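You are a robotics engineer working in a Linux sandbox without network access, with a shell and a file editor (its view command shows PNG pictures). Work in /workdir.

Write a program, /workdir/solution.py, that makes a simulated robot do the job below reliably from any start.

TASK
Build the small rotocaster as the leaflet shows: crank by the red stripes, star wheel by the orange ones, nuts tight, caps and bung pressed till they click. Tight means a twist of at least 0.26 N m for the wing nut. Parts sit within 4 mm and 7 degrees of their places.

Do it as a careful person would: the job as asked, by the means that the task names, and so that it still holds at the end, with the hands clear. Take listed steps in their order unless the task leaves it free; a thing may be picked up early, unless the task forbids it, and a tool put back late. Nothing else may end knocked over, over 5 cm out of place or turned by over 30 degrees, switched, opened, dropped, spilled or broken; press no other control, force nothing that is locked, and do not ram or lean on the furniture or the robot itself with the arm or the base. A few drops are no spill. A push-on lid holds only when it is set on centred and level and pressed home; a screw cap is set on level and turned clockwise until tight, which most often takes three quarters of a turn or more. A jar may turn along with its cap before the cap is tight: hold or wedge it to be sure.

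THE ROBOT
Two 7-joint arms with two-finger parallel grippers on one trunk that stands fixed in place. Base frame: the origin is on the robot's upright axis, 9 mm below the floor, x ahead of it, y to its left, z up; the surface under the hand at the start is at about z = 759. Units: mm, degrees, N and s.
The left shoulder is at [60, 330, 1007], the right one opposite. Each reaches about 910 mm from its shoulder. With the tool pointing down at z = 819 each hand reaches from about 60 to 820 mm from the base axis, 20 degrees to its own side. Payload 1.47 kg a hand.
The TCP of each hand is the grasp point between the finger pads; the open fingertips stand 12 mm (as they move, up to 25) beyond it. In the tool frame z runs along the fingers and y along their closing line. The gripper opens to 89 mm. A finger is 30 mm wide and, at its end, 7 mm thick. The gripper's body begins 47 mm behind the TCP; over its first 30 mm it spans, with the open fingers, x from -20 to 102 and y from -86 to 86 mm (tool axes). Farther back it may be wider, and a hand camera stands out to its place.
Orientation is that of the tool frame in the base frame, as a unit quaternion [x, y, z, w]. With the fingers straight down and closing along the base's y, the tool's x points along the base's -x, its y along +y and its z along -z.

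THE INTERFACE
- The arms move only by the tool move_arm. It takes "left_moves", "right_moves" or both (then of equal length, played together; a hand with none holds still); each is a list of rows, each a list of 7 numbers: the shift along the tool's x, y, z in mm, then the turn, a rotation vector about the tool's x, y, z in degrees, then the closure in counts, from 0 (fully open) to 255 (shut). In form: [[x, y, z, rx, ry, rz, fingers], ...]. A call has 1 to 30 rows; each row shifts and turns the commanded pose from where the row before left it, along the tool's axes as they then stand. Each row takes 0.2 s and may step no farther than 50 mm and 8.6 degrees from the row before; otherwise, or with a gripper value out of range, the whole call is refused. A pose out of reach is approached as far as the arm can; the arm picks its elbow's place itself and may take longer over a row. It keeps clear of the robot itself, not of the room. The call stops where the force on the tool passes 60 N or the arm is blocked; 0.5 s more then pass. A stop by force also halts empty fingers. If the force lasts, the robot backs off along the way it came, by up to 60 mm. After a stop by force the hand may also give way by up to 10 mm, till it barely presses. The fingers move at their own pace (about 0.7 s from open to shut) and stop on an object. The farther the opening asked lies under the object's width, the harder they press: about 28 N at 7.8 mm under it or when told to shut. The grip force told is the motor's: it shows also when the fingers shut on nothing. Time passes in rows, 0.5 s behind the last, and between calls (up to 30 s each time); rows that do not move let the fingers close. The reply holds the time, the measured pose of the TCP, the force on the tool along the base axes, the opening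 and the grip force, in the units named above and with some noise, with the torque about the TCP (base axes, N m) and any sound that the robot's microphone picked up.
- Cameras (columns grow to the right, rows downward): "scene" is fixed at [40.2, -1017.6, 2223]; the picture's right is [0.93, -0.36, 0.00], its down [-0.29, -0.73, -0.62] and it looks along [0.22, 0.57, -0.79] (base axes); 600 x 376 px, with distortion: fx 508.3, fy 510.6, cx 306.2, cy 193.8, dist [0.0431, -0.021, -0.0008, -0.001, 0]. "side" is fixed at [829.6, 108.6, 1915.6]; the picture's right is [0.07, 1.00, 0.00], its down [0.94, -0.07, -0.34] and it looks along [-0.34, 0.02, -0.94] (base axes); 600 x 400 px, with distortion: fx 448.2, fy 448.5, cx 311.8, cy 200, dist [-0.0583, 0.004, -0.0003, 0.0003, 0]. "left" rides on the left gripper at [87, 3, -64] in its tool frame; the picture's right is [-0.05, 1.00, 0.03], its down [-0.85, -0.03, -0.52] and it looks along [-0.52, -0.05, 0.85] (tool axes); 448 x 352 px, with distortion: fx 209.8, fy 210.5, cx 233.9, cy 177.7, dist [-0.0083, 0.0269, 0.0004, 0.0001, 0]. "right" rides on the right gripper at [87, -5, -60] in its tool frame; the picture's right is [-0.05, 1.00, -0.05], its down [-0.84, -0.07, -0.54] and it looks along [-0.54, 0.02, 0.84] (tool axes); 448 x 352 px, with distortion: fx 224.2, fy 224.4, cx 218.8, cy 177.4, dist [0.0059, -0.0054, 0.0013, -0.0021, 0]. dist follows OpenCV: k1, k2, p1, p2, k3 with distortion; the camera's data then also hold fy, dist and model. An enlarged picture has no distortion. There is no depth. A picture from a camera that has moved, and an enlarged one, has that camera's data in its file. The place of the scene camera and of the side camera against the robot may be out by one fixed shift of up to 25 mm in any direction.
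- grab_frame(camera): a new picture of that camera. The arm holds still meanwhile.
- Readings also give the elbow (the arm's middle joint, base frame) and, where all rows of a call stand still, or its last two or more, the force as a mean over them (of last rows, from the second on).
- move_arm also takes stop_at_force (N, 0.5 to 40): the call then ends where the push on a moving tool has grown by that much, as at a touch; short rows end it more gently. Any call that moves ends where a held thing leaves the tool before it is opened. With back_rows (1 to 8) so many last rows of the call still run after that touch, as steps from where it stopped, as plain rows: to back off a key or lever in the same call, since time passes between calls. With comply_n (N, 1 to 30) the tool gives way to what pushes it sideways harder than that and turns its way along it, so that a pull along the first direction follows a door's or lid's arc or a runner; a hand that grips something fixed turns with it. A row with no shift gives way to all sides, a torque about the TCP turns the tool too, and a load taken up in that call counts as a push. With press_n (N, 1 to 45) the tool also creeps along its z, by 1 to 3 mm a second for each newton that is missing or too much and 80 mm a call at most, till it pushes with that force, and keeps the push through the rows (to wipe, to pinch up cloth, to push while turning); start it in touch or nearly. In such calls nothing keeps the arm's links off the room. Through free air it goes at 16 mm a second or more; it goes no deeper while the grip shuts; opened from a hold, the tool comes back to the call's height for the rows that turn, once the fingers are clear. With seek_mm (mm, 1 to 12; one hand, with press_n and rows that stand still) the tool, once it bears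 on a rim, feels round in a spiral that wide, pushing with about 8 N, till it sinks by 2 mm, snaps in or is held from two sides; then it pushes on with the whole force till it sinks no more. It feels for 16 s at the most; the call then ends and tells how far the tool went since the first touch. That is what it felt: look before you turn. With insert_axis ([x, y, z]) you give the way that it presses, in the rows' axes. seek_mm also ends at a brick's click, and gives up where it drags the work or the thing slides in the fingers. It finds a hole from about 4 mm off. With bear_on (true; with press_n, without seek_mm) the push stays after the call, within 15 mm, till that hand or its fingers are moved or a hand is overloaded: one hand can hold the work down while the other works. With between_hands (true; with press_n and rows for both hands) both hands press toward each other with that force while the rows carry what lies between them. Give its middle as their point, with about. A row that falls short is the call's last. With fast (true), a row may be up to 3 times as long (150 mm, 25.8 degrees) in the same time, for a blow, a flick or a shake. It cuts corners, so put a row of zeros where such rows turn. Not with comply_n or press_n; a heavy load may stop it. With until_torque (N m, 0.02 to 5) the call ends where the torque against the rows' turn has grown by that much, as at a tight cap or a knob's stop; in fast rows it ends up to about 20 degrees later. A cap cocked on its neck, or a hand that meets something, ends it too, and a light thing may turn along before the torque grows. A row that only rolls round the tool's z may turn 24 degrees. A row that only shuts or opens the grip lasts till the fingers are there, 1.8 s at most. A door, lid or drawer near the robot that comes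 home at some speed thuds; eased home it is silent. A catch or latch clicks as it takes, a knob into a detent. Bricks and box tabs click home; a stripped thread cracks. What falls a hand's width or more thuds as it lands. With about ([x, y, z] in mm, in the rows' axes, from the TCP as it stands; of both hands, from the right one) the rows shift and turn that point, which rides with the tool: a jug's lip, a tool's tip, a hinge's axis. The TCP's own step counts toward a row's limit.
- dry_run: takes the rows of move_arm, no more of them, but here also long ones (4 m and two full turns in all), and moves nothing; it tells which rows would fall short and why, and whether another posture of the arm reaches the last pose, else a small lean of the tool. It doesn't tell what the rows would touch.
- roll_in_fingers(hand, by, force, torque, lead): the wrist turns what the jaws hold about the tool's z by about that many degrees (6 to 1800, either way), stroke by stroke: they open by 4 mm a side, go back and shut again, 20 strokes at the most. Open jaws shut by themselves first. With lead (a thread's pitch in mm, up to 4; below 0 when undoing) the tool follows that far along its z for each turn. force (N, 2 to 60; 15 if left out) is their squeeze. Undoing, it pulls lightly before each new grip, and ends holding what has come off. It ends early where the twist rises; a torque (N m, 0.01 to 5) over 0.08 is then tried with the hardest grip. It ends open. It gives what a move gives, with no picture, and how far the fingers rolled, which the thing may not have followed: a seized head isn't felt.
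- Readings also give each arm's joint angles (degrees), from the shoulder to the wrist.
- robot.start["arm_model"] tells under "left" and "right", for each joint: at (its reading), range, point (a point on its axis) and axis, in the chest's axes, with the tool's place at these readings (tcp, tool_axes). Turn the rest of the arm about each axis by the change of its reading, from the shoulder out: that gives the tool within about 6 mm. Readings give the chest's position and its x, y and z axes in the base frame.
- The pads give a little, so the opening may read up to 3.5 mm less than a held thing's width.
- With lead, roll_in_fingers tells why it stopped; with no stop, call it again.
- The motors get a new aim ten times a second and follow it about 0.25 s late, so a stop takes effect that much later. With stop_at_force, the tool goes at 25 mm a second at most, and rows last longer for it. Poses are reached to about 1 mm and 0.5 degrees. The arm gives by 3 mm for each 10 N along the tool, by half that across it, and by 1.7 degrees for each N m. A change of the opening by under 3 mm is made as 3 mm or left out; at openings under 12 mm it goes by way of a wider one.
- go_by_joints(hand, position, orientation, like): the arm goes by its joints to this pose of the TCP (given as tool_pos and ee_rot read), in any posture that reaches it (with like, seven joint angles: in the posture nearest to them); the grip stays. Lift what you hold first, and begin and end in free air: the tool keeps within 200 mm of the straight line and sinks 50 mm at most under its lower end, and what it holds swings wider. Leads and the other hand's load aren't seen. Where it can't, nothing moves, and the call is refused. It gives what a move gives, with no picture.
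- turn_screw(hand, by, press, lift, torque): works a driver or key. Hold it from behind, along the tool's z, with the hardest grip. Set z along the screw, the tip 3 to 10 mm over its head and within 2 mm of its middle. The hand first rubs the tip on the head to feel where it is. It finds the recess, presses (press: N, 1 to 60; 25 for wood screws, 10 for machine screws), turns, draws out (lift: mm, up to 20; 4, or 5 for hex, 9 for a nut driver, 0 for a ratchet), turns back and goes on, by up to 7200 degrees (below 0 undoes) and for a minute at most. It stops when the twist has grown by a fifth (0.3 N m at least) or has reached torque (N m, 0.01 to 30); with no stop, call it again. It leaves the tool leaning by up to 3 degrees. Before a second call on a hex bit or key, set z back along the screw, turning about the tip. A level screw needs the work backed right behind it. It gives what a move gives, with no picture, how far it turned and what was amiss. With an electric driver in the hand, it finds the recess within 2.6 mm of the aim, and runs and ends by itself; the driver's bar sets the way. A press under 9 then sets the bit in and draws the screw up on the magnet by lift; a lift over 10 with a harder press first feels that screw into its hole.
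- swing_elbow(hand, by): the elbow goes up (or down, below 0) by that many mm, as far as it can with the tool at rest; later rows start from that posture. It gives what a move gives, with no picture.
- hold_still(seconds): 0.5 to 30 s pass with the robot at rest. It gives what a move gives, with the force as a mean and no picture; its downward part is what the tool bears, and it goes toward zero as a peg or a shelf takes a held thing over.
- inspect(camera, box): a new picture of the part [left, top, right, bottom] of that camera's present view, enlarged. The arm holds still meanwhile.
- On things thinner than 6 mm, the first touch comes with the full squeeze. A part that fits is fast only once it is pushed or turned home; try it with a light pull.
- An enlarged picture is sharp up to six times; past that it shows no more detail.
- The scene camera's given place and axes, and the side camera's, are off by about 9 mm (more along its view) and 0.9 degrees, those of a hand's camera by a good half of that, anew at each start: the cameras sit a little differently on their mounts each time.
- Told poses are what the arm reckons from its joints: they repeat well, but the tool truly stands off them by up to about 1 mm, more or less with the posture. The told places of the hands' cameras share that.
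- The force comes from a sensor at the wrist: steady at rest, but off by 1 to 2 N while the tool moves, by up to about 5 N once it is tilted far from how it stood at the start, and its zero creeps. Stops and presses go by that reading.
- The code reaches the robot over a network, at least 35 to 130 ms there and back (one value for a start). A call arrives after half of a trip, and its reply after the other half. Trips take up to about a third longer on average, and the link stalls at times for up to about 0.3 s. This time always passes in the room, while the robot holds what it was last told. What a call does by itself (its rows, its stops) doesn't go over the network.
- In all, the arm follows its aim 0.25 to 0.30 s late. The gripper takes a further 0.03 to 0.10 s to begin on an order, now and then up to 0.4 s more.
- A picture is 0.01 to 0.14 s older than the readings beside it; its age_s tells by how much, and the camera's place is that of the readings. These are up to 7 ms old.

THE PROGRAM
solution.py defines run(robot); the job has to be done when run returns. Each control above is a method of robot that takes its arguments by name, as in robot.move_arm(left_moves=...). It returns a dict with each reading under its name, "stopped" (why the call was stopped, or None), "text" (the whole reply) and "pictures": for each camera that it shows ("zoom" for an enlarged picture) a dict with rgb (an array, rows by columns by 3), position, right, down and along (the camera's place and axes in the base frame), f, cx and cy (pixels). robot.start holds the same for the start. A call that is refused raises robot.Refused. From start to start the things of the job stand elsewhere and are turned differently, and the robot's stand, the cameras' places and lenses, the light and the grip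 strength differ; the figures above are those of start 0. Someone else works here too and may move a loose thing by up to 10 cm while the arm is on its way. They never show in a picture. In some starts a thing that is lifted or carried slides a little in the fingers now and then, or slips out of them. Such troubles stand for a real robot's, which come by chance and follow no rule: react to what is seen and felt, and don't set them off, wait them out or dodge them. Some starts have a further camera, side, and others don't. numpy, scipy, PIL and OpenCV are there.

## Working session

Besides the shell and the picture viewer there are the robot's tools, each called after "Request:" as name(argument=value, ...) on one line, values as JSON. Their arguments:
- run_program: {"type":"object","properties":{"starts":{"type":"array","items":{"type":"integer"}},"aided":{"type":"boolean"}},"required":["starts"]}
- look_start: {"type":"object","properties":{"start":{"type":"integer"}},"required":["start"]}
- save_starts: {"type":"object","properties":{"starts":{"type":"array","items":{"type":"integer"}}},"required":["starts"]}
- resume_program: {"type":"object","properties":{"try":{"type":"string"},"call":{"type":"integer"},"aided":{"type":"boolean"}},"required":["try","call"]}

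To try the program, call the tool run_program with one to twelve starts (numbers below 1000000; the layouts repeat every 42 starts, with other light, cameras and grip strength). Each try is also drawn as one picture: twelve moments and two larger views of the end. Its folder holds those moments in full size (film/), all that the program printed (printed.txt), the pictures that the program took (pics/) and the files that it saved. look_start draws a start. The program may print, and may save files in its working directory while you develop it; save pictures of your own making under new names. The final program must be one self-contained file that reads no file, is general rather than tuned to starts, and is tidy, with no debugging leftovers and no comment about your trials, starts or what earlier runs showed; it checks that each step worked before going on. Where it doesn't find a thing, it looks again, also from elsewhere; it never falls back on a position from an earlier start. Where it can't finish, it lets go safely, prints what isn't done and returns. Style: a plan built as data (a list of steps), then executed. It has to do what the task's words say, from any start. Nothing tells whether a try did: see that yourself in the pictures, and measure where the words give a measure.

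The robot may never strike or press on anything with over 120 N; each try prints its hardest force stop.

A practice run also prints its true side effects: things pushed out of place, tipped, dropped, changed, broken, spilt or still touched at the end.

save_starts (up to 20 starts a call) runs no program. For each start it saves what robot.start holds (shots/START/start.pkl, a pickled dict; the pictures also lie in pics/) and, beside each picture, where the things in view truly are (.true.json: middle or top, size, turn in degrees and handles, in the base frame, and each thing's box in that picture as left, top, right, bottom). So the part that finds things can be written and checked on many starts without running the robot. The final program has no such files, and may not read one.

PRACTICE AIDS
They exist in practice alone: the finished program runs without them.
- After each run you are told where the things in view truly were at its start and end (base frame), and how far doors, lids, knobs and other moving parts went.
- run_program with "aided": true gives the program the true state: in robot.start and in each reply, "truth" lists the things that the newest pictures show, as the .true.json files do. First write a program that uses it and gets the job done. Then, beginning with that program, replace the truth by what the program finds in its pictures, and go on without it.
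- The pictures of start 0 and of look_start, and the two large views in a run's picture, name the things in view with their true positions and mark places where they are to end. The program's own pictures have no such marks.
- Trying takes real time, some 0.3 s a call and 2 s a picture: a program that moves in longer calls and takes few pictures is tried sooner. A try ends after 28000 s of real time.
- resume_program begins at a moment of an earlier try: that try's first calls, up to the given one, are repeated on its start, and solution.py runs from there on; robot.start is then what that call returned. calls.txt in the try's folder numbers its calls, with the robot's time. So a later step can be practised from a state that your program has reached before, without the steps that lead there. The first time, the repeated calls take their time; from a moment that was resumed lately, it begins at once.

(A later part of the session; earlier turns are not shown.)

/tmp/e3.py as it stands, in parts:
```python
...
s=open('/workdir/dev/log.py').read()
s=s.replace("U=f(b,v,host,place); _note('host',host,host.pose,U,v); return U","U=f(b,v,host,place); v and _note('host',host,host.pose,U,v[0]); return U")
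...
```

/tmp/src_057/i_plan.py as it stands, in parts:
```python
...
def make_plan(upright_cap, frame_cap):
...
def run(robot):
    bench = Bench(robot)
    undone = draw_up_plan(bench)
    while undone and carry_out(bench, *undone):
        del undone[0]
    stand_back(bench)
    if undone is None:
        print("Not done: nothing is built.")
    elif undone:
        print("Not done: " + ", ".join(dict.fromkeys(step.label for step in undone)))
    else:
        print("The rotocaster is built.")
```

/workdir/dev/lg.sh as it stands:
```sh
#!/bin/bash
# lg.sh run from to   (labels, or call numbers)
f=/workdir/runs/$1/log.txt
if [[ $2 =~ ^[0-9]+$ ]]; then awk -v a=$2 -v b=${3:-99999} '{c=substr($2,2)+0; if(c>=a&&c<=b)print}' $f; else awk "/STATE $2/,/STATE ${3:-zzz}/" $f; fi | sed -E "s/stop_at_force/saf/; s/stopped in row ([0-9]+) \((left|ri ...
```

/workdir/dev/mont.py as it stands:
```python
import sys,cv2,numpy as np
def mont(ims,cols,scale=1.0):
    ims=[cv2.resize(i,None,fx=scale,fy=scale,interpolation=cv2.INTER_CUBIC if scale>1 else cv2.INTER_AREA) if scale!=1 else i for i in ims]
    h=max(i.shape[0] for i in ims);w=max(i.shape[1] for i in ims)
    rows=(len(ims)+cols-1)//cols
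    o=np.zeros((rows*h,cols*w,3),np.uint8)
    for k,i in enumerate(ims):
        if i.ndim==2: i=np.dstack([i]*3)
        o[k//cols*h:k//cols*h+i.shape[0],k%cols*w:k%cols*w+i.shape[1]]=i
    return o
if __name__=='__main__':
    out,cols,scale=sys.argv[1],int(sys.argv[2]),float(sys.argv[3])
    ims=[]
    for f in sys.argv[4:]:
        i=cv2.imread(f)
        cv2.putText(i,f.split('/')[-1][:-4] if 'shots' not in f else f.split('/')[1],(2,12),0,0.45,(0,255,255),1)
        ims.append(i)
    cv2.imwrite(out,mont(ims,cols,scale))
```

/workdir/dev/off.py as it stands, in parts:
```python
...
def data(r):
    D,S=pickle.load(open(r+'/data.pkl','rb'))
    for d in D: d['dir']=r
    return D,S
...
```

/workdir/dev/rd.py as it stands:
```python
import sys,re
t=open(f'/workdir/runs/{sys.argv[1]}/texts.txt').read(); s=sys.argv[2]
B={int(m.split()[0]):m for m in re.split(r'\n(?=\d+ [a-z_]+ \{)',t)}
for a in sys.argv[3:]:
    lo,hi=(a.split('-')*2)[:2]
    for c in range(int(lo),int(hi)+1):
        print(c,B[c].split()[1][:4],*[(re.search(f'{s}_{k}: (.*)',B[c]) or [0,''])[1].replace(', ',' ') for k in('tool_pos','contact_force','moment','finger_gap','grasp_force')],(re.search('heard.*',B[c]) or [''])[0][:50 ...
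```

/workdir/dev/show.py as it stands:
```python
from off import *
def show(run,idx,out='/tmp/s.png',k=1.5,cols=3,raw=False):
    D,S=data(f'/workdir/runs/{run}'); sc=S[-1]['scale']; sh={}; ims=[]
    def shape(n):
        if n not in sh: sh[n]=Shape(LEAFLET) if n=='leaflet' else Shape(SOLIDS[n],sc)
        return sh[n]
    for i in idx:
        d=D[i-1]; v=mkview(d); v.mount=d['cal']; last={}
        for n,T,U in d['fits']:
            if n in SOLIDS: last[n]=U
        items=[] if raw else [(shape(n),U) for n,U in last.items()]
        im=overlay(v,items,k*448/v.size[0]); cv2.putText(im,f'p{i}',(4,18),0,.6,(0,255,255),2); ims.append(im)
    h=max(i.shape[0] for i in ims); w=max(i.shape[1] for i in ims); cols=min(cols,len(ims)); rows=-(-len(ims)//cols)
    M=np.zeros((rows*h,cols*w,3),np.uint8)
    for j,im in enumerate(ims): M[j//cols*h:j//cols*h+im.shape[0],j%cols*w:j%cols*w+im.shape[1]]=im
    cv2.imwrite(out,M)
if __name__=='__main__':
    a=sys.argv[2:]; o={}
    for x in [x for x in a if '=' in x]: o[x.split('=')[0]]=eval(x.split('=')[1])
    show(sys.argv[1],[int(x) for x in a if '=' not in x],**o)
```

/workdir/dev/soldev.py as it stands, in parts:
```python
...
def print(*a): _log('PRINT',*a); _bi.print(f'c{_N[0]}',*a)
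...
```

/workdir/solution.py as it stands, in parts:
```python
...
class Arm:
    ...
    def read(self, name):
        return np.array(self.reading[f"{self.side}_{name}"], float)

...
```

```bash
cd /workdir; echo 514; dev/lg.sh 058_start514 150 470 | grep -E "take|hand|host|SHORT|PRINT|STATE|set_down|sight" | cut -c1-110 | awk '{printf "%s | ", $0; if($0~/SHORT|PRINT|STATE|take/)print ""}' | cut -c1-230 | head -50
```

```text
514
[c150 p44] host board [. -.1 -.2] [-. . -.] sup .91 | [c150 p44] == STATE plain-side rest | 
[c150 p44] take rest left 14.35 [37, 52] w 34.25 [511. 383. 780.] | 
[c153 p45] sight rest [.1 .1 -.1] [-.1 -. -.1] sup .85 | [c164 p46] hand rest [-1.9 -.2 .3] [. -.1 .] sup .82 | [c165 p47] sight board [-.1 -.3 -.2] [-.1 . .] sup .94 | [c169 p48] hand rest [-.1 . .2] [-. .3 .] sup .7 | [c169 p48]
[c179 p49] hand rest [.5 .1 2.5] [.2 3. -.2] sup .7 | [c180 p50] hand rest [.1 -.1 .5] [-.1 .3 .1] sup .85 | [c180 p50] hand rest [. .1 .1] [. .2 -.] sup .7 | [c180 p50] host board [-.3 -. -.3] [-. -. .] sup .73 | [c183 p50] SHORT
[c187 p51] hand rest [.4 -.1 2.5] [.5 3.2 -.1] sup .73 | [c188 p52] hand rest [.1 -.1 .4] [-. .3 .] sup .83 | [c188 p52] hand rest [.1 .1 .1] [.1 .2 -.] sup .73 | [c188 p52] host board [-.1 -. -.1] [-.1 . .1] sup .87 | [c191 p52] 
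[c195 p53] hand rest [.1 -. .2] [-. .3 .] sup .7 | [c195 p53] host board [-.2 .1 -.2] [. -. -.] sup .85 | [c198 p53] SHORT 12.0 | 
[c202 p54] hand rest [. . .1] [. .2 -.] sup .69 | [c202 p54] host board [-.2 -.1 -.3] [-. . .] sup .87 | [c208 p54] SHORT 11.81 | 
[c212 p55] hand rest [-. . .1] [. .2 -.] sup .68 | [c212 p55] host board [-.2 . -.2] [. -. -.] sup .83 | [c218 p55] SHORT 11.79 | 
[c222 p56] hand rest [.3 -.1 1.7] [.4 2.2 -.1] sup .72 | [c223 p57] hand rest [.1 -. .3] [. .1 .] sup .86 | [c223 p57] hand rest [.1 . .1] [. .2 -.] sup .68 | [c223 p57] host board [-. .2 .] [. -. -.] sup .86 | [c229 p57] SHORT 11
[c233 p58] hand rest [. . .1] [. .2 -.] sup .66 | [c233 p58] host board [-. . -.] [. -. -.] sup .82 | [c237 p58] SHORT 12.02 | 
[c241 p59] hand rest [-. . .1] [. .2 -.] sup .66 | [c241 p59] host board [-. -.4 -.1] [-. . .] sup .87 | [c244 p59] SHORT 11.81 | 
[c248 p60] hand rest [.2 -. 1.] [.3 1.3 -.] sup .7 | [c248 p60] host board [-. -.2 -.] [. -. -.] sup .85 | [c251 p60] SHORT 9.51 | 
[c255 p61] hand rest [-. -. -.] [-. -. .] sup .69 | [c255 p61] host board [. -.1 .] [-. -. .] sup .87 | [c258 p61] SHORT 12.02 | 
[c262 p62] hand rest [. -. .] [-. . .] sup .69 | [c262 p62] host board [. . .] [. . -.] sup .57 | [c265 p62] SHORT 12.45 | 
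[c268 p62] PRINT plain-side rest: the rest wont go in | 
[c270 p62] set_down [350. -160. 748.] | [c274 p63] hand rest [-.2 -.1 -.8] [-. -1.8 .1] sup .9 | [c289 p66] take rest left .08 [0, 0] w 34.25 [350. -160. 798.] | 
[c292 p67] sight rest [1.1 -.4 -.] [. . .3] sup .91 | [c304 p68] hand rest [.1 . .5] [. -. .1] sup .93 | [c305 p69] sight board [.3 .4 .] [. . -.] sup .8 | [c309 p70] hand rest [. -.1 -.] [. .3 -.] sup .94 | [c309 p70] host board 
[c319 p71] hand rest [-. . .] [-. . -.] sup .93 | [c319 p71] host board [-.4 -.4 -.1] [. -. -.1] sup .84 | [c325 p71] SHORT 10.95 | 
[c329 p72] hand rest [. -. .1] [-. . -.] sup .92 | [c329 p72] host board [-.1 -.7 -2.1] [.1 -.1 -.3] sup .93 | [c333 p72] SHORT 9.0 | 
[c337 p73] hand rest [. . .1] [-. -. -.] sup .92 | [c337 p73] host board [-.3 -.2 -.3] [. -. -.1] sup .84 | [c341 p73] SHORT 10.43 | 
[c345 p74] hand rest [. -. -.] [. .1 -.] sup .9 | [c345 p74] host board [.1 -.5 -2.2] [. -.1 -.3] sup .93 | [c351 p74] SHORT 8.94 | 
[c355 p75] hand rest [. . .1] [-. -. -.] sup .91 | [c355 p75] host board [-.3 -.2 -.2] [. -. -.] sup .84 | [c358 p75] SHORT 10.66 | 
[c362 p76] hand rest [. . .1] [-.1 . .] sup .9 | [c362 p76] host board [.1 -.7 -2.2] [. -.1 -.2] sup .92 | [c368 p76] SHORT 8.75 | 
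[c372 p77] hand rest [. . -.2] [-. .1 -.] sup .93 | [c372 p77] host board [-.3 -. -.2] [. -. -.1] sup .84 | [c377 p77] SHORT 10.53 | 
[c381 p78] hand rest [. -. -.1] [-. .1 .] sup .91 | [c381 p78] host board [.1 -.8 -2.3] [. -.1 -.3] sup .93 | [c387 p78] SHORT 8.85 | 
[c391 p79] hand rest [. . .1] [-. -.1 -.] sup .92 | [c391 p79] host board [-.3 -. -.2] [. -. -.1] sup .84 | [c397 p79] SHORT 10.93 | 
[c401 p80] hand rest [-. -. -.] [-. . .] sup .93 | [c401 p80] host board [-.1 -.6 -2.3] [. -.1 -.3] sup .93 | [c407 p80] SHORT 8.74 | 
[c411 p81] hand rest [. -. -.] [-. . .1] sup .92 | [c411 p81] host board [-.4 -.4 -.1] [. -. -.1] sup .84 | [c414 p81] SHORT 10.77 | 
[c417 p81] PRINT plain-side rest: the rest wont go in | 
[c419 p81] set_down [350. -160. 748.] | [c423 p82] hand rest [.2 . 7.9] [.1 .1 -.] sup .89 | [c438 p85] take rest left .08 [0, 0] w 34.25 [350. -160. 798.] | 
[c441 p86] sight rest [.3 -.2 .] [-. . .4] sup .8 | [c452 p87] hand rest [-.7 .1 .1] [-.2 .6 -.] sup .92 | [c453 p88] sight board [.1 -.6 -.] [-. . -.] sup .8 | [c457 p89] hand rest [.4 -.1 -.6] [-.1 -.2 .] sup .95 | [c457 p89] ho
[c467 p90] hand rest [. -. -.1] [. -. -.] sup .93 | [c467 p90] host board [.1 . -.4] [-. -. -.1] sup .82 | 
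```

```bash
cd /workdir; for r in 518 519; do echo $r; dev/lg.sh 058_start$r "plain-side upright$" "outer" | grep -E "take|hand|host|SHORT|PRINT|STATE|set_down|sight" | cut -c1-110 | awk '{printf "%s | ", $0; if($0~/SHORT|PRINT|STATE|take/)print ""}' | cut -c1-330 | sed -n '1,6p;13,20p'; done
```

```text
518
[c211 p51] == STATE plain-side upright | 
[c211 p51] take upright right .67 [0, 0] w 14.74 [720. -403. 824.] | 
[c214 p52] sight upright [-.8 -.1 -.] [. . -.8] sup .8 | [c223 p53] hand upright [-. -.3 -.3] [.2 .1 .2] sup .76 | [c224 p54] sight board [-.3 -.3 -.] [. . -.] sup .88 | [c228 p55] hand upright [. -.2 1.5] [-.1 -.5 .9] sup .85 | [c228 p55] host board [-.2 .1 .2] [-. -. -.] sup .94 | [c231 p55] SHORT 31.13 | 
[c235 p56] hand upright [. -.1 .] [. -. .1] sup .84 | [c235 p56] host board [-.2 .1 -.] [-. -. -.] sup .93 | [c241 p56] SHORT 31.01 | 
[c245 p57] hand upright [. -. .] [. -. .] sup .85 | [c245 p57] host board [-.1 .1 -.2] [. . -.] sup .93 | [c248 p57] SHORT 30.23 | 
[c252 p58] hand upright [.1 -. -.1] [-. -. .] sup .83 | [c252 p58] host board [-.2 .3 -.1] [. -. -.] sup .94 | [c255 p58] SHORT 30.99 | 
[c318 p65] hand upright [-. . .] [. -. .] sup .85 | [c318 p65] host board [-. . -.1] [-. -. -.] sup .95 | [c324 p65] SHORT 32.7 | 
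[c328 p66] hand upright [-. . .5] [. -.2 -.] sup .84 | [c328 p66] host board [.2 .1 .1] [-. -. -.] sup .93 | [c334 p66] SHORT 31.71 | 
[c337 p66] PRINT plain-side upright: the upright wont go in | 
[c339 p66] set_down [350. -70. 752.] | [c342 p67] hand upright [-.8 -.3 1.2] [.2 .1 -.1] sup .8 | [c357 p70] take upright left .48 [0, 0] w 14.74 [351. -69. 816.] | 
[c362 p71] sight upright [1.1 2. -.] [-. -. -.9] sup .76 | [c373 p72] hand upright [-.3 -.3 .1] [.3 .3 -.] sup .82 | [c374 p73] sight board [.8 .2 .] [-. -. .] sup .91 | [c378 p74] hand upright [.5 -. -.2] [-.1 -.3 .] sup .84 | [c378 p74] host board [-.1 .2 -.1] [. . -.] sup .96 | [c384 p74] SHORT .11 | 
[c387 p75] hand upright [.3 .2 -.1] [-.1 -. .] sup .81 | [c387 p75] host board [.1 .2 -.2] [. . .] sup .93 | [c393 p76] host board [-.1 .1 -.4] [. -. -.1] sup .94 | [c393 p76] == STATE outer frame | 
519
[c235 p59] == STATE plain-side upright | 
[c235 p59] take upright right 3.14 [8, 8] w 29.6 [718. -327. 839.] | 
[c238 p60] sight upright [-1.2 .4 -.2] [. . -.1] sup .76 | [c248 p61] hand upright [-.6 -.4 .2] [.2 -. .1] sup .77 | [c249 p62] sight board [-.3 -1.1 -.] [. . -.] sup .72 | [c253 p63] hand upright [-1.4 .3 1.4] [-.2 2. .] sup .9 | [c253 p63] host board [.4 .1 .] [. -. -.] sup .9 | [c257 p63] SHORT 23.03 | 
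[c261 p64] hand upright [.1 .1 .] [-. .4 .] sup .89 | [c261 p64] host board [.4 .4 -.4] [. -. -.1] sup .88 | [c264 p64] SHORT 23.58 | 
[c268 p65] hand upright [-.5 .1 -.1] [-. -. -.] sup .89 | [c268 p65] host board [.4 .2 -.2] [. -. -.1] sup .88 | [c274 p65] SHORT 40.28 | 
[c278 p66] hand upright [-.3 -.1 -.1] [.1 .1 -.1] sup .87 | [c278 p66] host board [.3 .4 -.1] [. -. -.1] sup .89 | [c281 p66] SHORT 27.21 | 
[c344 p74] hand upright [.6 .2 -1.] [-.1 -.3 .] sup .85 | [c344 p74] host board [-1.9 .9 -.5] [-. . .1] sup .46 | [c350 p74] SHORT 35.66 | 
[c354 p75] hand upright [.2 .1 -.6] [. . .1] sup .88 | [c354 p75] host board [-1.9 .8 -.4] [-. . .2] sup .56 | [c360 p75] SHORT 36.45 | 
[c363 p75] PRINT plain-side upright: the upright wont go in | 
[c365 p75] set_down [575. -520. 761.] | [c369 p76] hand upright [-. .7 .7] [.4 . -.] sup .79 | [c384 p79] take upright right 4.89 [22, 23] w 15.86 [575. -521. 831.] | 
[c387 p80] sight upright [-.7 . -.3] [.3 -. -.6] sup .81 | [c396 p81] hand upright [-.5 .2 -.4] [.5 -.6 .3] sup .81 | [c397 p82] sight board [-.1 .8 -.] [.1 -. -.1] sup .86 | [c401 p83] hand upright [-.8 -.1 2.6] [.3 1. .1] sup .88 | [c401 p83] host board [.5 .3 .3] [-. -. .1] sup .95 | [c406 p83] SHORT 1.94 | 
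[c409 p84] hand upright [-.3 .1 .1] [-.1 -.3 -.] sup .87 | [c409 p84] host board [.5 .7 .1] [-. -. .1] sup .88 | [c415 p85] host board [-.1 .1 -.1] [. -. -.] sup .93 | [c415 p85] == STATE outer frame | 
```

```bash
cd /workdir/dev; python3 show.py 058_start514 50 69 71 72 89 90 k=1.3 cols=3; cp /tmp/s.png /tmp/s1.png; python3 show.py 058_start518 53 55 57 74 k=1.5 cols=2; cd ..; dev/lg.sh 058_start514 309 342 | grep -E "saf|\{p" | cut -c1-150;  dev/lg.sh 058_start514 457 467 | grep -E "saf|\{p|host" | cut -c1-150
```

```text
[c314 p70] l {saf: 3} TOUCH [474.5 128.8 865.] F [. -.2 .1] M [.04 .07 -.01] g 34.6
[c315 p70] l {p6} [474.9 128.6 865.1] F [-.7 .8 5.] M [.06 .3 -.04] g 34.6
[c316 p70] l {p1} [474. 128.8 865.4] F [-.3 .3 -.8] M [-.03 -.03 .] g 34.6
[c324 p71] l {saf: 3} TOUCH [475.4 129.2 865.] F [.1 .1 .4] M [-.05 .08 -.02] g 34.6
[c325 p71] l {p6} [475.5 129.3 864.9] F [-.3 .8 5.] M [-.1 .21 -.05] g 34.6
[c326 p71] l {p1} [475. 129.3 865.4] F [.2 .2 -.8] M [-.02 .04 -.01] g 34.6
[c332 p72] l {saf: 3} TOUCH [475.2 129.4 865.1] F [.3 -.2 .5] M [.02 .09 .] g 34.6
[c333 p72] l {p6} [476.1 129.3 864.9] F [-1.6 1. 5.6] M [.04 .19 -.04] g 34.6
[c334 p72] l {p1} [474.9 129.7 864.7] F [-.5 -.1 -1.1] M [-.01 .07 -.01] g 34.6
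[c340 p73] l {saf: 3} TOUCH [473.7 129.2 865.1] F [.1 .5 .3] M [-.05 .1 -.02] g 34.6
[c341 p73] l {p6} [474.3 129.3 864.7] F [-1. 1.7 5.5] M [-.06 .35 -.09] g 34.6
[c342 p73] l {p1} [473.2 129.3 865.4] F [.1 -.1 -.6] M [.03 .02 .] g 34.6
[c457 p89] host board [.5 .4 -2.1] [-.1 -.1 .1] sup .84
[c462 p89] l {saf: 3} TOUCH [476.6 129.9 864.5] F [.6 . .4] M [.06 .07 .] g 34.6
[c463 p89] l {p6} [476.7 129.9 864.5] F [-1.3 .2 4.6] M [-.01 .08 .01] g 34.6
[c464 p89] l {p1} [477. 130. 865.] F [.4 .4 -.6] M [-.06 .06 .01] g 34.6
[c467 p90] host board [.1 . -.4] [-. -. -.1] sup .82
```

View /tmp/s1.png

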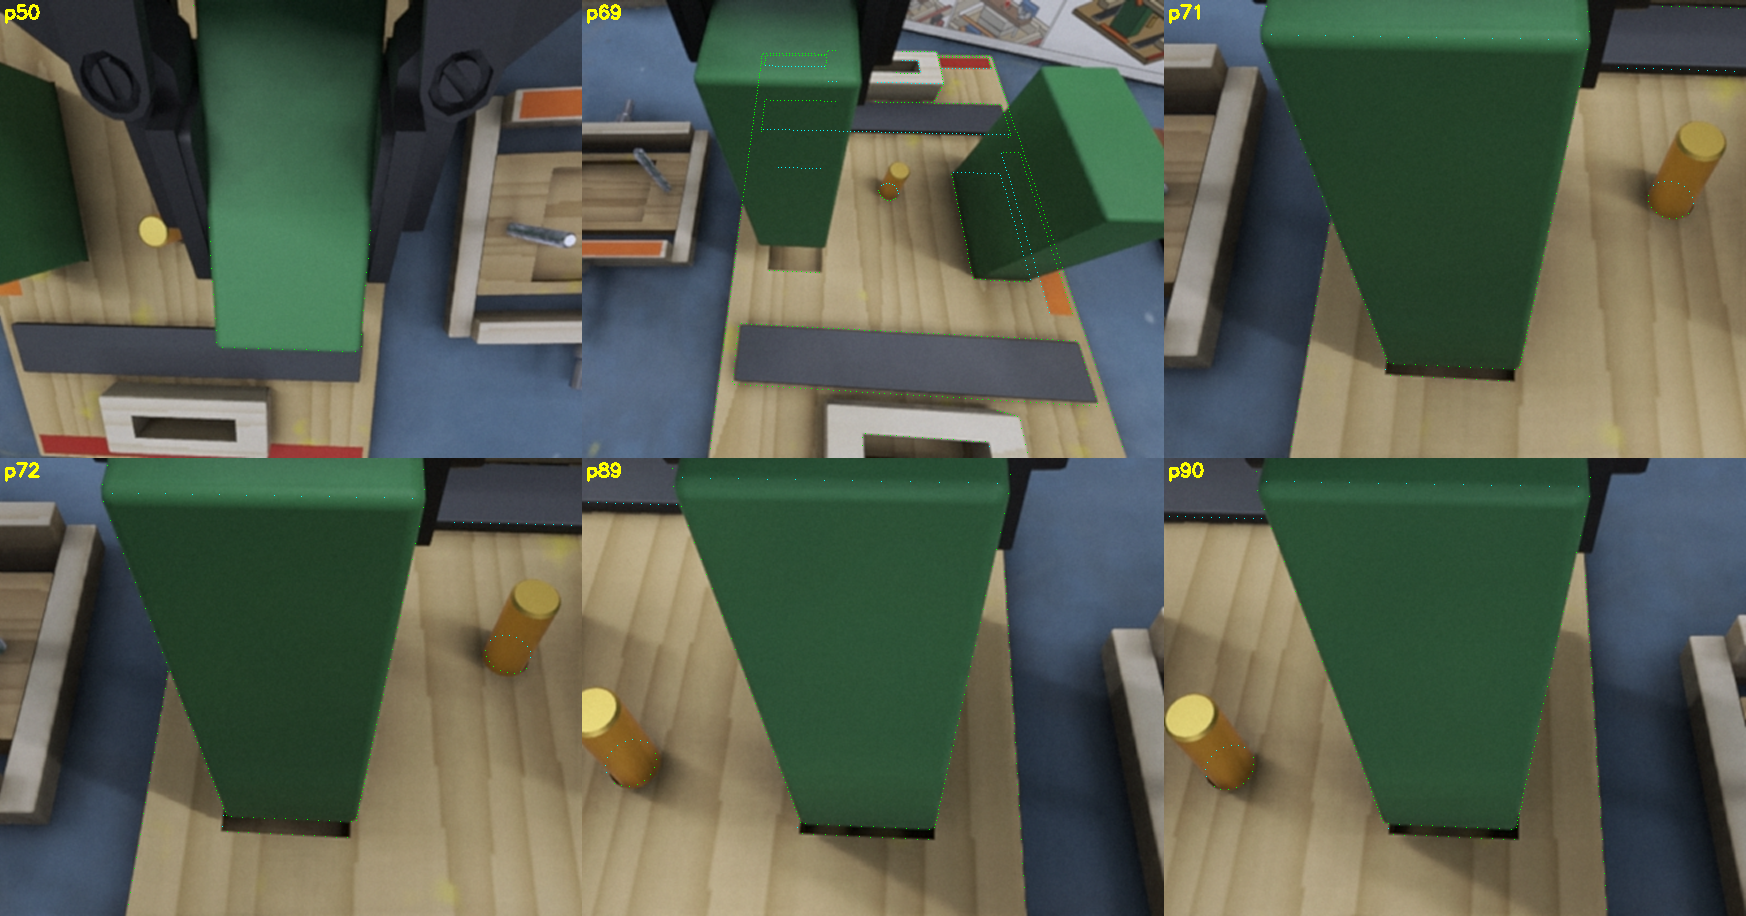

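View /tmp/s.png

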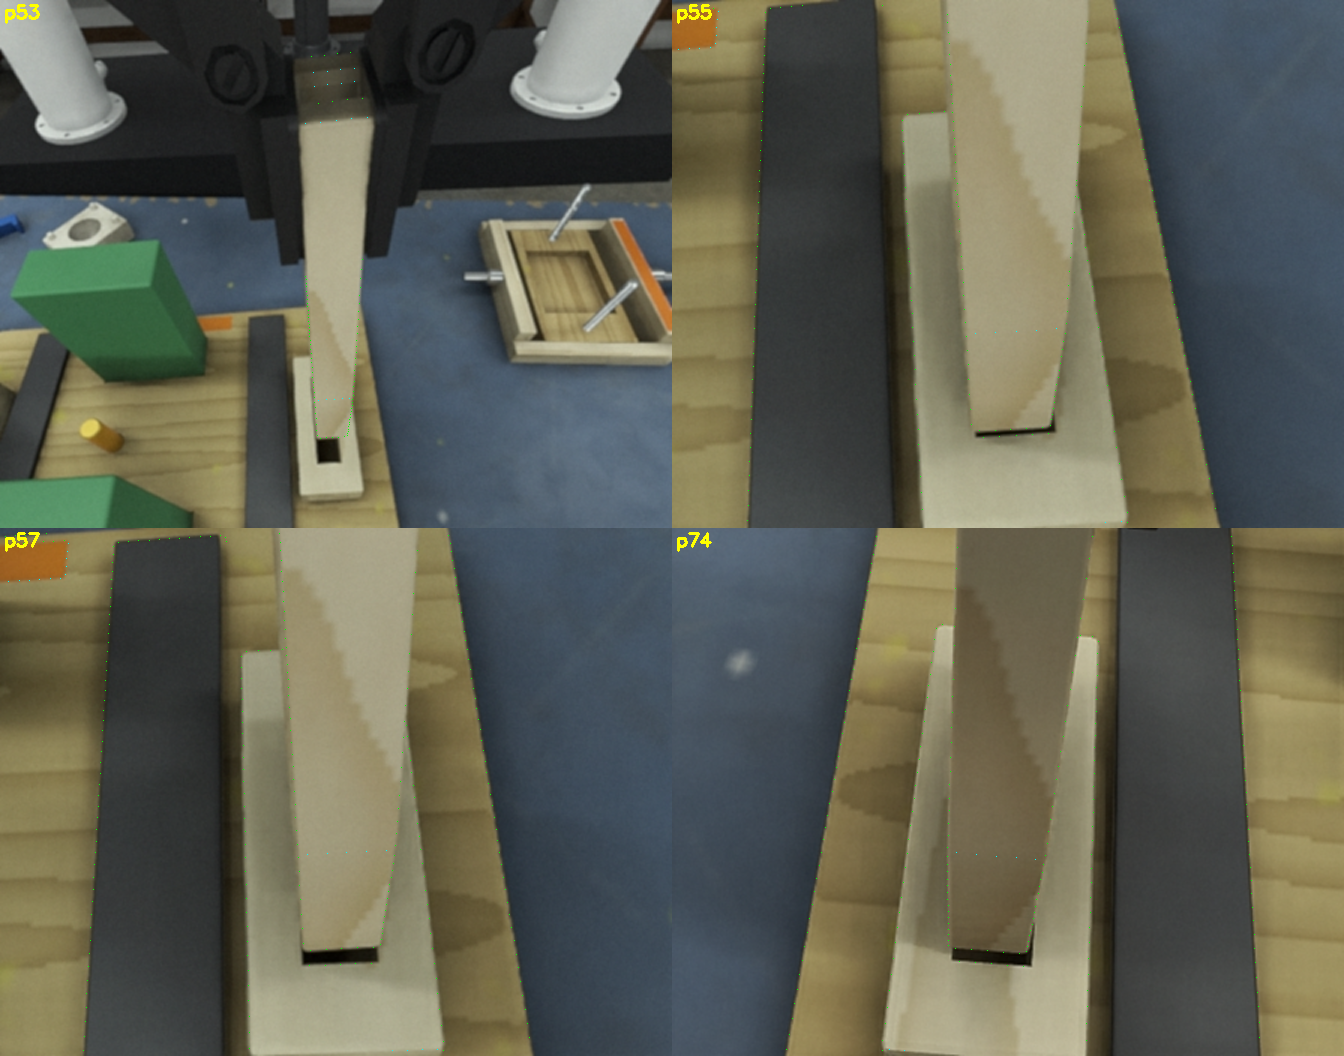

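```bash
cd /workdir; python3 dev/rd.py 058_start514 left 296-320; python3 dev/rd.py 058_start514 left 446-466; cd dev; python3 - <<'E'
from off import *
D,S=data('/workdir/runs/058_start514')
for i in (68,69,70,71,72,81,82,87,88,89,90):
    d=D[i-1]; print(i,d['carrier'][:3,3],d['told'][:3,3],None if d['hold'] is None else d['hold'][:3,3],[(n,U[:3,3]) for n,T,U in d['fits']])
E
```

```text
296 move [350.9 -159.5 888.6] [0.2 0.2 -0.3] [-0.03 0.02 0.0] 54.0 0.0 
297 move [351.3 -159.7 844.5] [-0.2 -0.2 0.0] [0.03 -0.02 -0.01] 54.0 0.1 
298 move [351.3 -159.8 844.7] [0.2 -0.3 0.0] [0.02 0.02 -0.01] 34.6 27.6 
299 move [351.2 -159.4 875.0] [-0.2 0.1 -1.0] [0.0 -0.03 -0.01] 34.6 27.9 
300 move [351.2 -159.5 897.2] [0.2 -0.2 -0.9] [0.02 0.04 -0.01] 34.6 27.4 
301 go_b [460.5 34.5 1032.9] [-0.1 -0.1 -0.7] [0.03 -0.01 0.0] 34.6 28.1 
302 go_b [473.3 105.7 963.2] [-0.4 0.0 -0.9] [0.01 -0.06 -0.01] 34.6 28.2 
303 move [475.0 130.4 916.7] [0.2 0.2 -0.8] [-0.03 0.03 -0.01] 34.6 28.1 
304 insp      
305 insp      
306 move [474.3 129.2 890.7] [-0.1 0.1 -1.3] [-0.01 -0.02 -0.01] 34.6 28.0 
307 move [474.3 129.1 891.0] [0.0 0.2 -1.2] [-0.03 0.01 -0.01] 34.6 27.7 
308 move [474.1 129.2 869.9] [-0.3 -0.2 -1.0] [0.03 -0.03 -0.01] 34.6 27.8 
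309 insp      
310 move [473.8 128.0 870.8] [0.0 -0.1 -0.9] [0.01 -0.01 0.0] 34.6 27.6 
311 move [473.8 128.1 870.8] [0.0 -0.3 -0.8] [0.05 -0.01 0.0] 34.6 27.3 
312 move [473.8 128.2 871.4] [-0.3 0.4 -1.0] [-0.06 -0.04 -0.01] 34.6 27.8 
313 move [473.9 128.7 871.5] [0.1 0.3 -1.0] [-0.05 0.01 -0.01] 34.6 27.8 
314 move [474.5 128.8 865.0] [0.0 -0.2 0.1] [0.04 0.07 -0.01] 34.6 28.4 
315 move [474.9 128.6 865.1] [-0.7 0.8 5.0] [0.06 0.3 -0.04] 34.6 27.7 
316 move [474.0 128.8 865.4] [-0.3 0.3 -0.8] [-0.03 -0.03 0.0] 34.6 27.8 
317 move [474.3 128.7 865.8] [-0.3 0.3 -0.9] [-0.02 -0.04 -0.01] 34.6 28.1 
318 move [473.9 128.9 875.3] [-0.2 -0.1 -0.8] [0.01 -0.04 -0.01] 34.6 28.5 
319 insp      
320 move [474.6 129.8 868.5] [0.2 0.1 -1.0] [-0.02 0.03 -0.01] 34.6 27.4 
446 move [350.3 -160.2 844.1] [-0.1 -0.4 0.1] [0.03 0.04 -0.01] 34.6 27.7 
447 move [350.6 -160.5 874.7] [0.0 -0.2 -1.1] [0.03 0.02 -0.01] 34.6 27.8 
448 move [350.5 -160.3 895.8] [-0.2 -0.2 -0.8] [0.04 -0.03 -0.01] 34.6 27.8 
449 go_b [462.1 42.6 1032.5] [0.1 0.0 -1.2] [-0.01 0.02 -0.01] 34.6 27.4 
450 go_b [474.5 117.0 962.6] [-0.1 -0.2 -0.4] [0.04 -0.02 0.0] 34.6 27.6 
451 move [475.0 130.0 920.1] [0.0 -0.1 -1.1] [0.01 0.02 -0.01] 34.6 28.0 
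452 insp      
453 insp      
454 move [475.4 130.0 888.7] [0.2 -0.1 -1.2] [0.02 0.04 -0.01] 34.6 27.9 
455 move [475.5 130.3 889.5] [0.3 -0.2 -0.9] [0.03 0.06 -0.01] 34.6 28.0 
456 move [475.5 129.9 869.1] [0.2 0.0 -0.8] [0.01 0.03 0.0] 34.6 27.5 
457 insp      
458 move [475.8 129.9 869.0] [0.1 -0.1 -0.9] [0.02 0.02 0.0] 34.6 27.9 
459 move [475.8 129.9 869.0] [0.1 0.0 -1.0] [0.01 0.01 0.0] 34.6 27.5 
460 move [475.8 129.9 869.8] [0.2 -0.1 -1.3] [0.02 0.03 0.0] 34.6 28.2 
461 move [475.7 130.3 869.8] [0.0 -0.2 -0.9] [0.03 0.0 0.0] 34.6 28.3 
462 move [476.6 129.9 864.5] [0.6 0.0 0.4] [0.06 0.07 0.0] 34.6 27.9 
463 move [476.7 129.9 864.5] [-1.3 0.2 4.6] [-0.01 0.08 0.01] 34.6 27.6 
464 move [477.0 130.0 865.0] [0.4 0.4 -0.6] [-0.06 0.06 0.01] 34.6 27.8 
465 move [477.7 129.7 865.1] [0.2 -0.3 -1.1] [0.05 0.03 0.0] 34.6 28.2 
466 move [477.3 130.1 874.1] [0.2 0.1 -0.8] [-0.01 0.04 -0.01] 34.6 28.2 
68 [474.83 129.57 916.72] [474.84 129.84 916.66] [  0.11   0.   102.92] [('rest', array([474.47, 129.51, 813.26]))]
69 [474.84 129.46 916.83] [474.86 129.74 916.77] [  0.19   0.01 103.46] [('board', array([504.08,  71.77, 741.85]))]
70 [474.04 128.75 870.01] [474.06 129.03 869.95] [  0.19   0.01 103.46] [('rest', array([473.87, 128.29, 766.56])), ('board', array([504.34,  71.06, 744.12]))]
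71 [474.06 128.45 875.5 ] [474.07 128.72 875.44] [  0.44  -0.08 103.45] [('rest', array([474.69, 127.82, 772.02])), ('board', array([504.68,  71.6 , 741.97]))]
72 [475.52 128.97 874.07] [475.53 129.24 874.  ] [  0.48  -0.04 103.48] [('rest', array([476.05, 128.37, 770.53])), ('board', array([504.51,  71.26, 743.93]))]
81 [474.31 129.83 876.71] [474.33 130.1  876.65] [  0.77   0.13 103.59] [('rest', array([474.62, 129.85, 773.16])), ('board', array([504.58,  71.61, 741.98]))]
82 [ 349.68 -160.04  897.42] [ 349.9  -159.8   897.32] [  0.82   0.11 103.55] [('rest', array([ 349.64, -160.32,  785.97]))]
87 [474.75 129.68 920.19] [474.77 129.95 920.13] [ -0.05   0.   102.32] [('rest', array([474.84, 128.82, 817.75]))]
88 [474.74 129.79 920.21] [474.76 130.06 920.14] [ -0.2    0.21 102.44] [('board', array([504.48,  72.14, 741.85]))]
89 [475.75 129.98 869.48] [475.77 130.26 869.42] [ -0.2    0.21 102.44] [('rest', array([474.51, 129.72, 767.64])), ('board', array([505.09,  71.97, 743.92]))]
90 [477.38 129.77 874.35] [477.4  130.04 874.3 ] [ -0.08   0.22 101.85] [('rest', array([476.16, 129.48, 772.64])), ('board', array([504.59,  72.16, 742.28]))]
```

```bash
cd /workdir; python3 - <<'E'
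p='src/i_plan.py'; t=open(p).read()
old='print("Not done: " + ", ".join(dict.fromkeys(step.label for step in undone)))'
new='print("Not done: " + ", ".join(dict.fromkeys(f"{step.label} ({step.finish})" for step in undone)))'
assert t.count(old)==1; open(p,'w').write(t.replace(old,new))
E
python3 dev/build.py && python3 - <<'E'
import solution as s
undone=s.make_plan("blue cap","black cap")[-3:]
print("Not done: " + ", ".join(dict.fromkeys(f"{step.label} ({step.finish})" for step in undone)))
E
awk 'length>120' solution.py | wc -l; diff solution.py /tmp/solution_057.py; md5sum solution.py; python3 dev/nh.py 058 | tail -12
```

```text
Not done: bung (plug), crank (reseat), star wheel (reseat)
0
2810c2810
<         print("Not done: " + ", ".join(dict.fromkeys(f"{step.label} ({step.finish})" for step in undone)))
---
>         print("Not done: " + ", ".join(dict.fromkeys(step.label for step in undone)))
64f057aa3632b9312bc86adaa7b752b3  solution.py
058_start514 f:6.4/0.01 s:4.3/0.12 f:5.2/0.44 s:4.7/0.44 f:5.4/0.5
058_start515 f:5.5/0.02 s:4.6/0.14 f:4.7/0.39 s:3.9/0.4 f:4.6/0.55
058_start516 f:5.7/0.03 s:4.4/0.13 f:4.0/0.42 s:4.4/0.4 f:4.3/0.41
058_start517 f:5.1/0.03 s:4.0/0.15 f:4.5/0.41 s:3.5/0.39 f:3.9/0.53
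058_start518 f:4.7/0.02 s:3.0/0.13 f:3.2/0.43 s:2.9/0.39 f:3.6/0.52
058_start519 f:6.6/0.0 s:6.0/0.13 f:5.1/0.41 s:5.0/0.41 f:5.4/0.55
058_start520 f:7.1/0.04 s:5.8/0.13 f:5.4/0.4 s:5.4/0.4 f:5.7/0.41
058_start521 f:5.0/0.04 s:4.0/0.13 f:3.6/0.41 s:3.9/0.4 f:3.6/0.41
058_start522 f:6.6/0.02 s:5.8/0.12 f:5.2/0.41 s:5.3/0.44 f:5.4/0.55
058_start523 f:6.7/0.02 s:5.4/0.12 f:5.1/0.74 s:5.3/0.42 f:5.6/0.7
```

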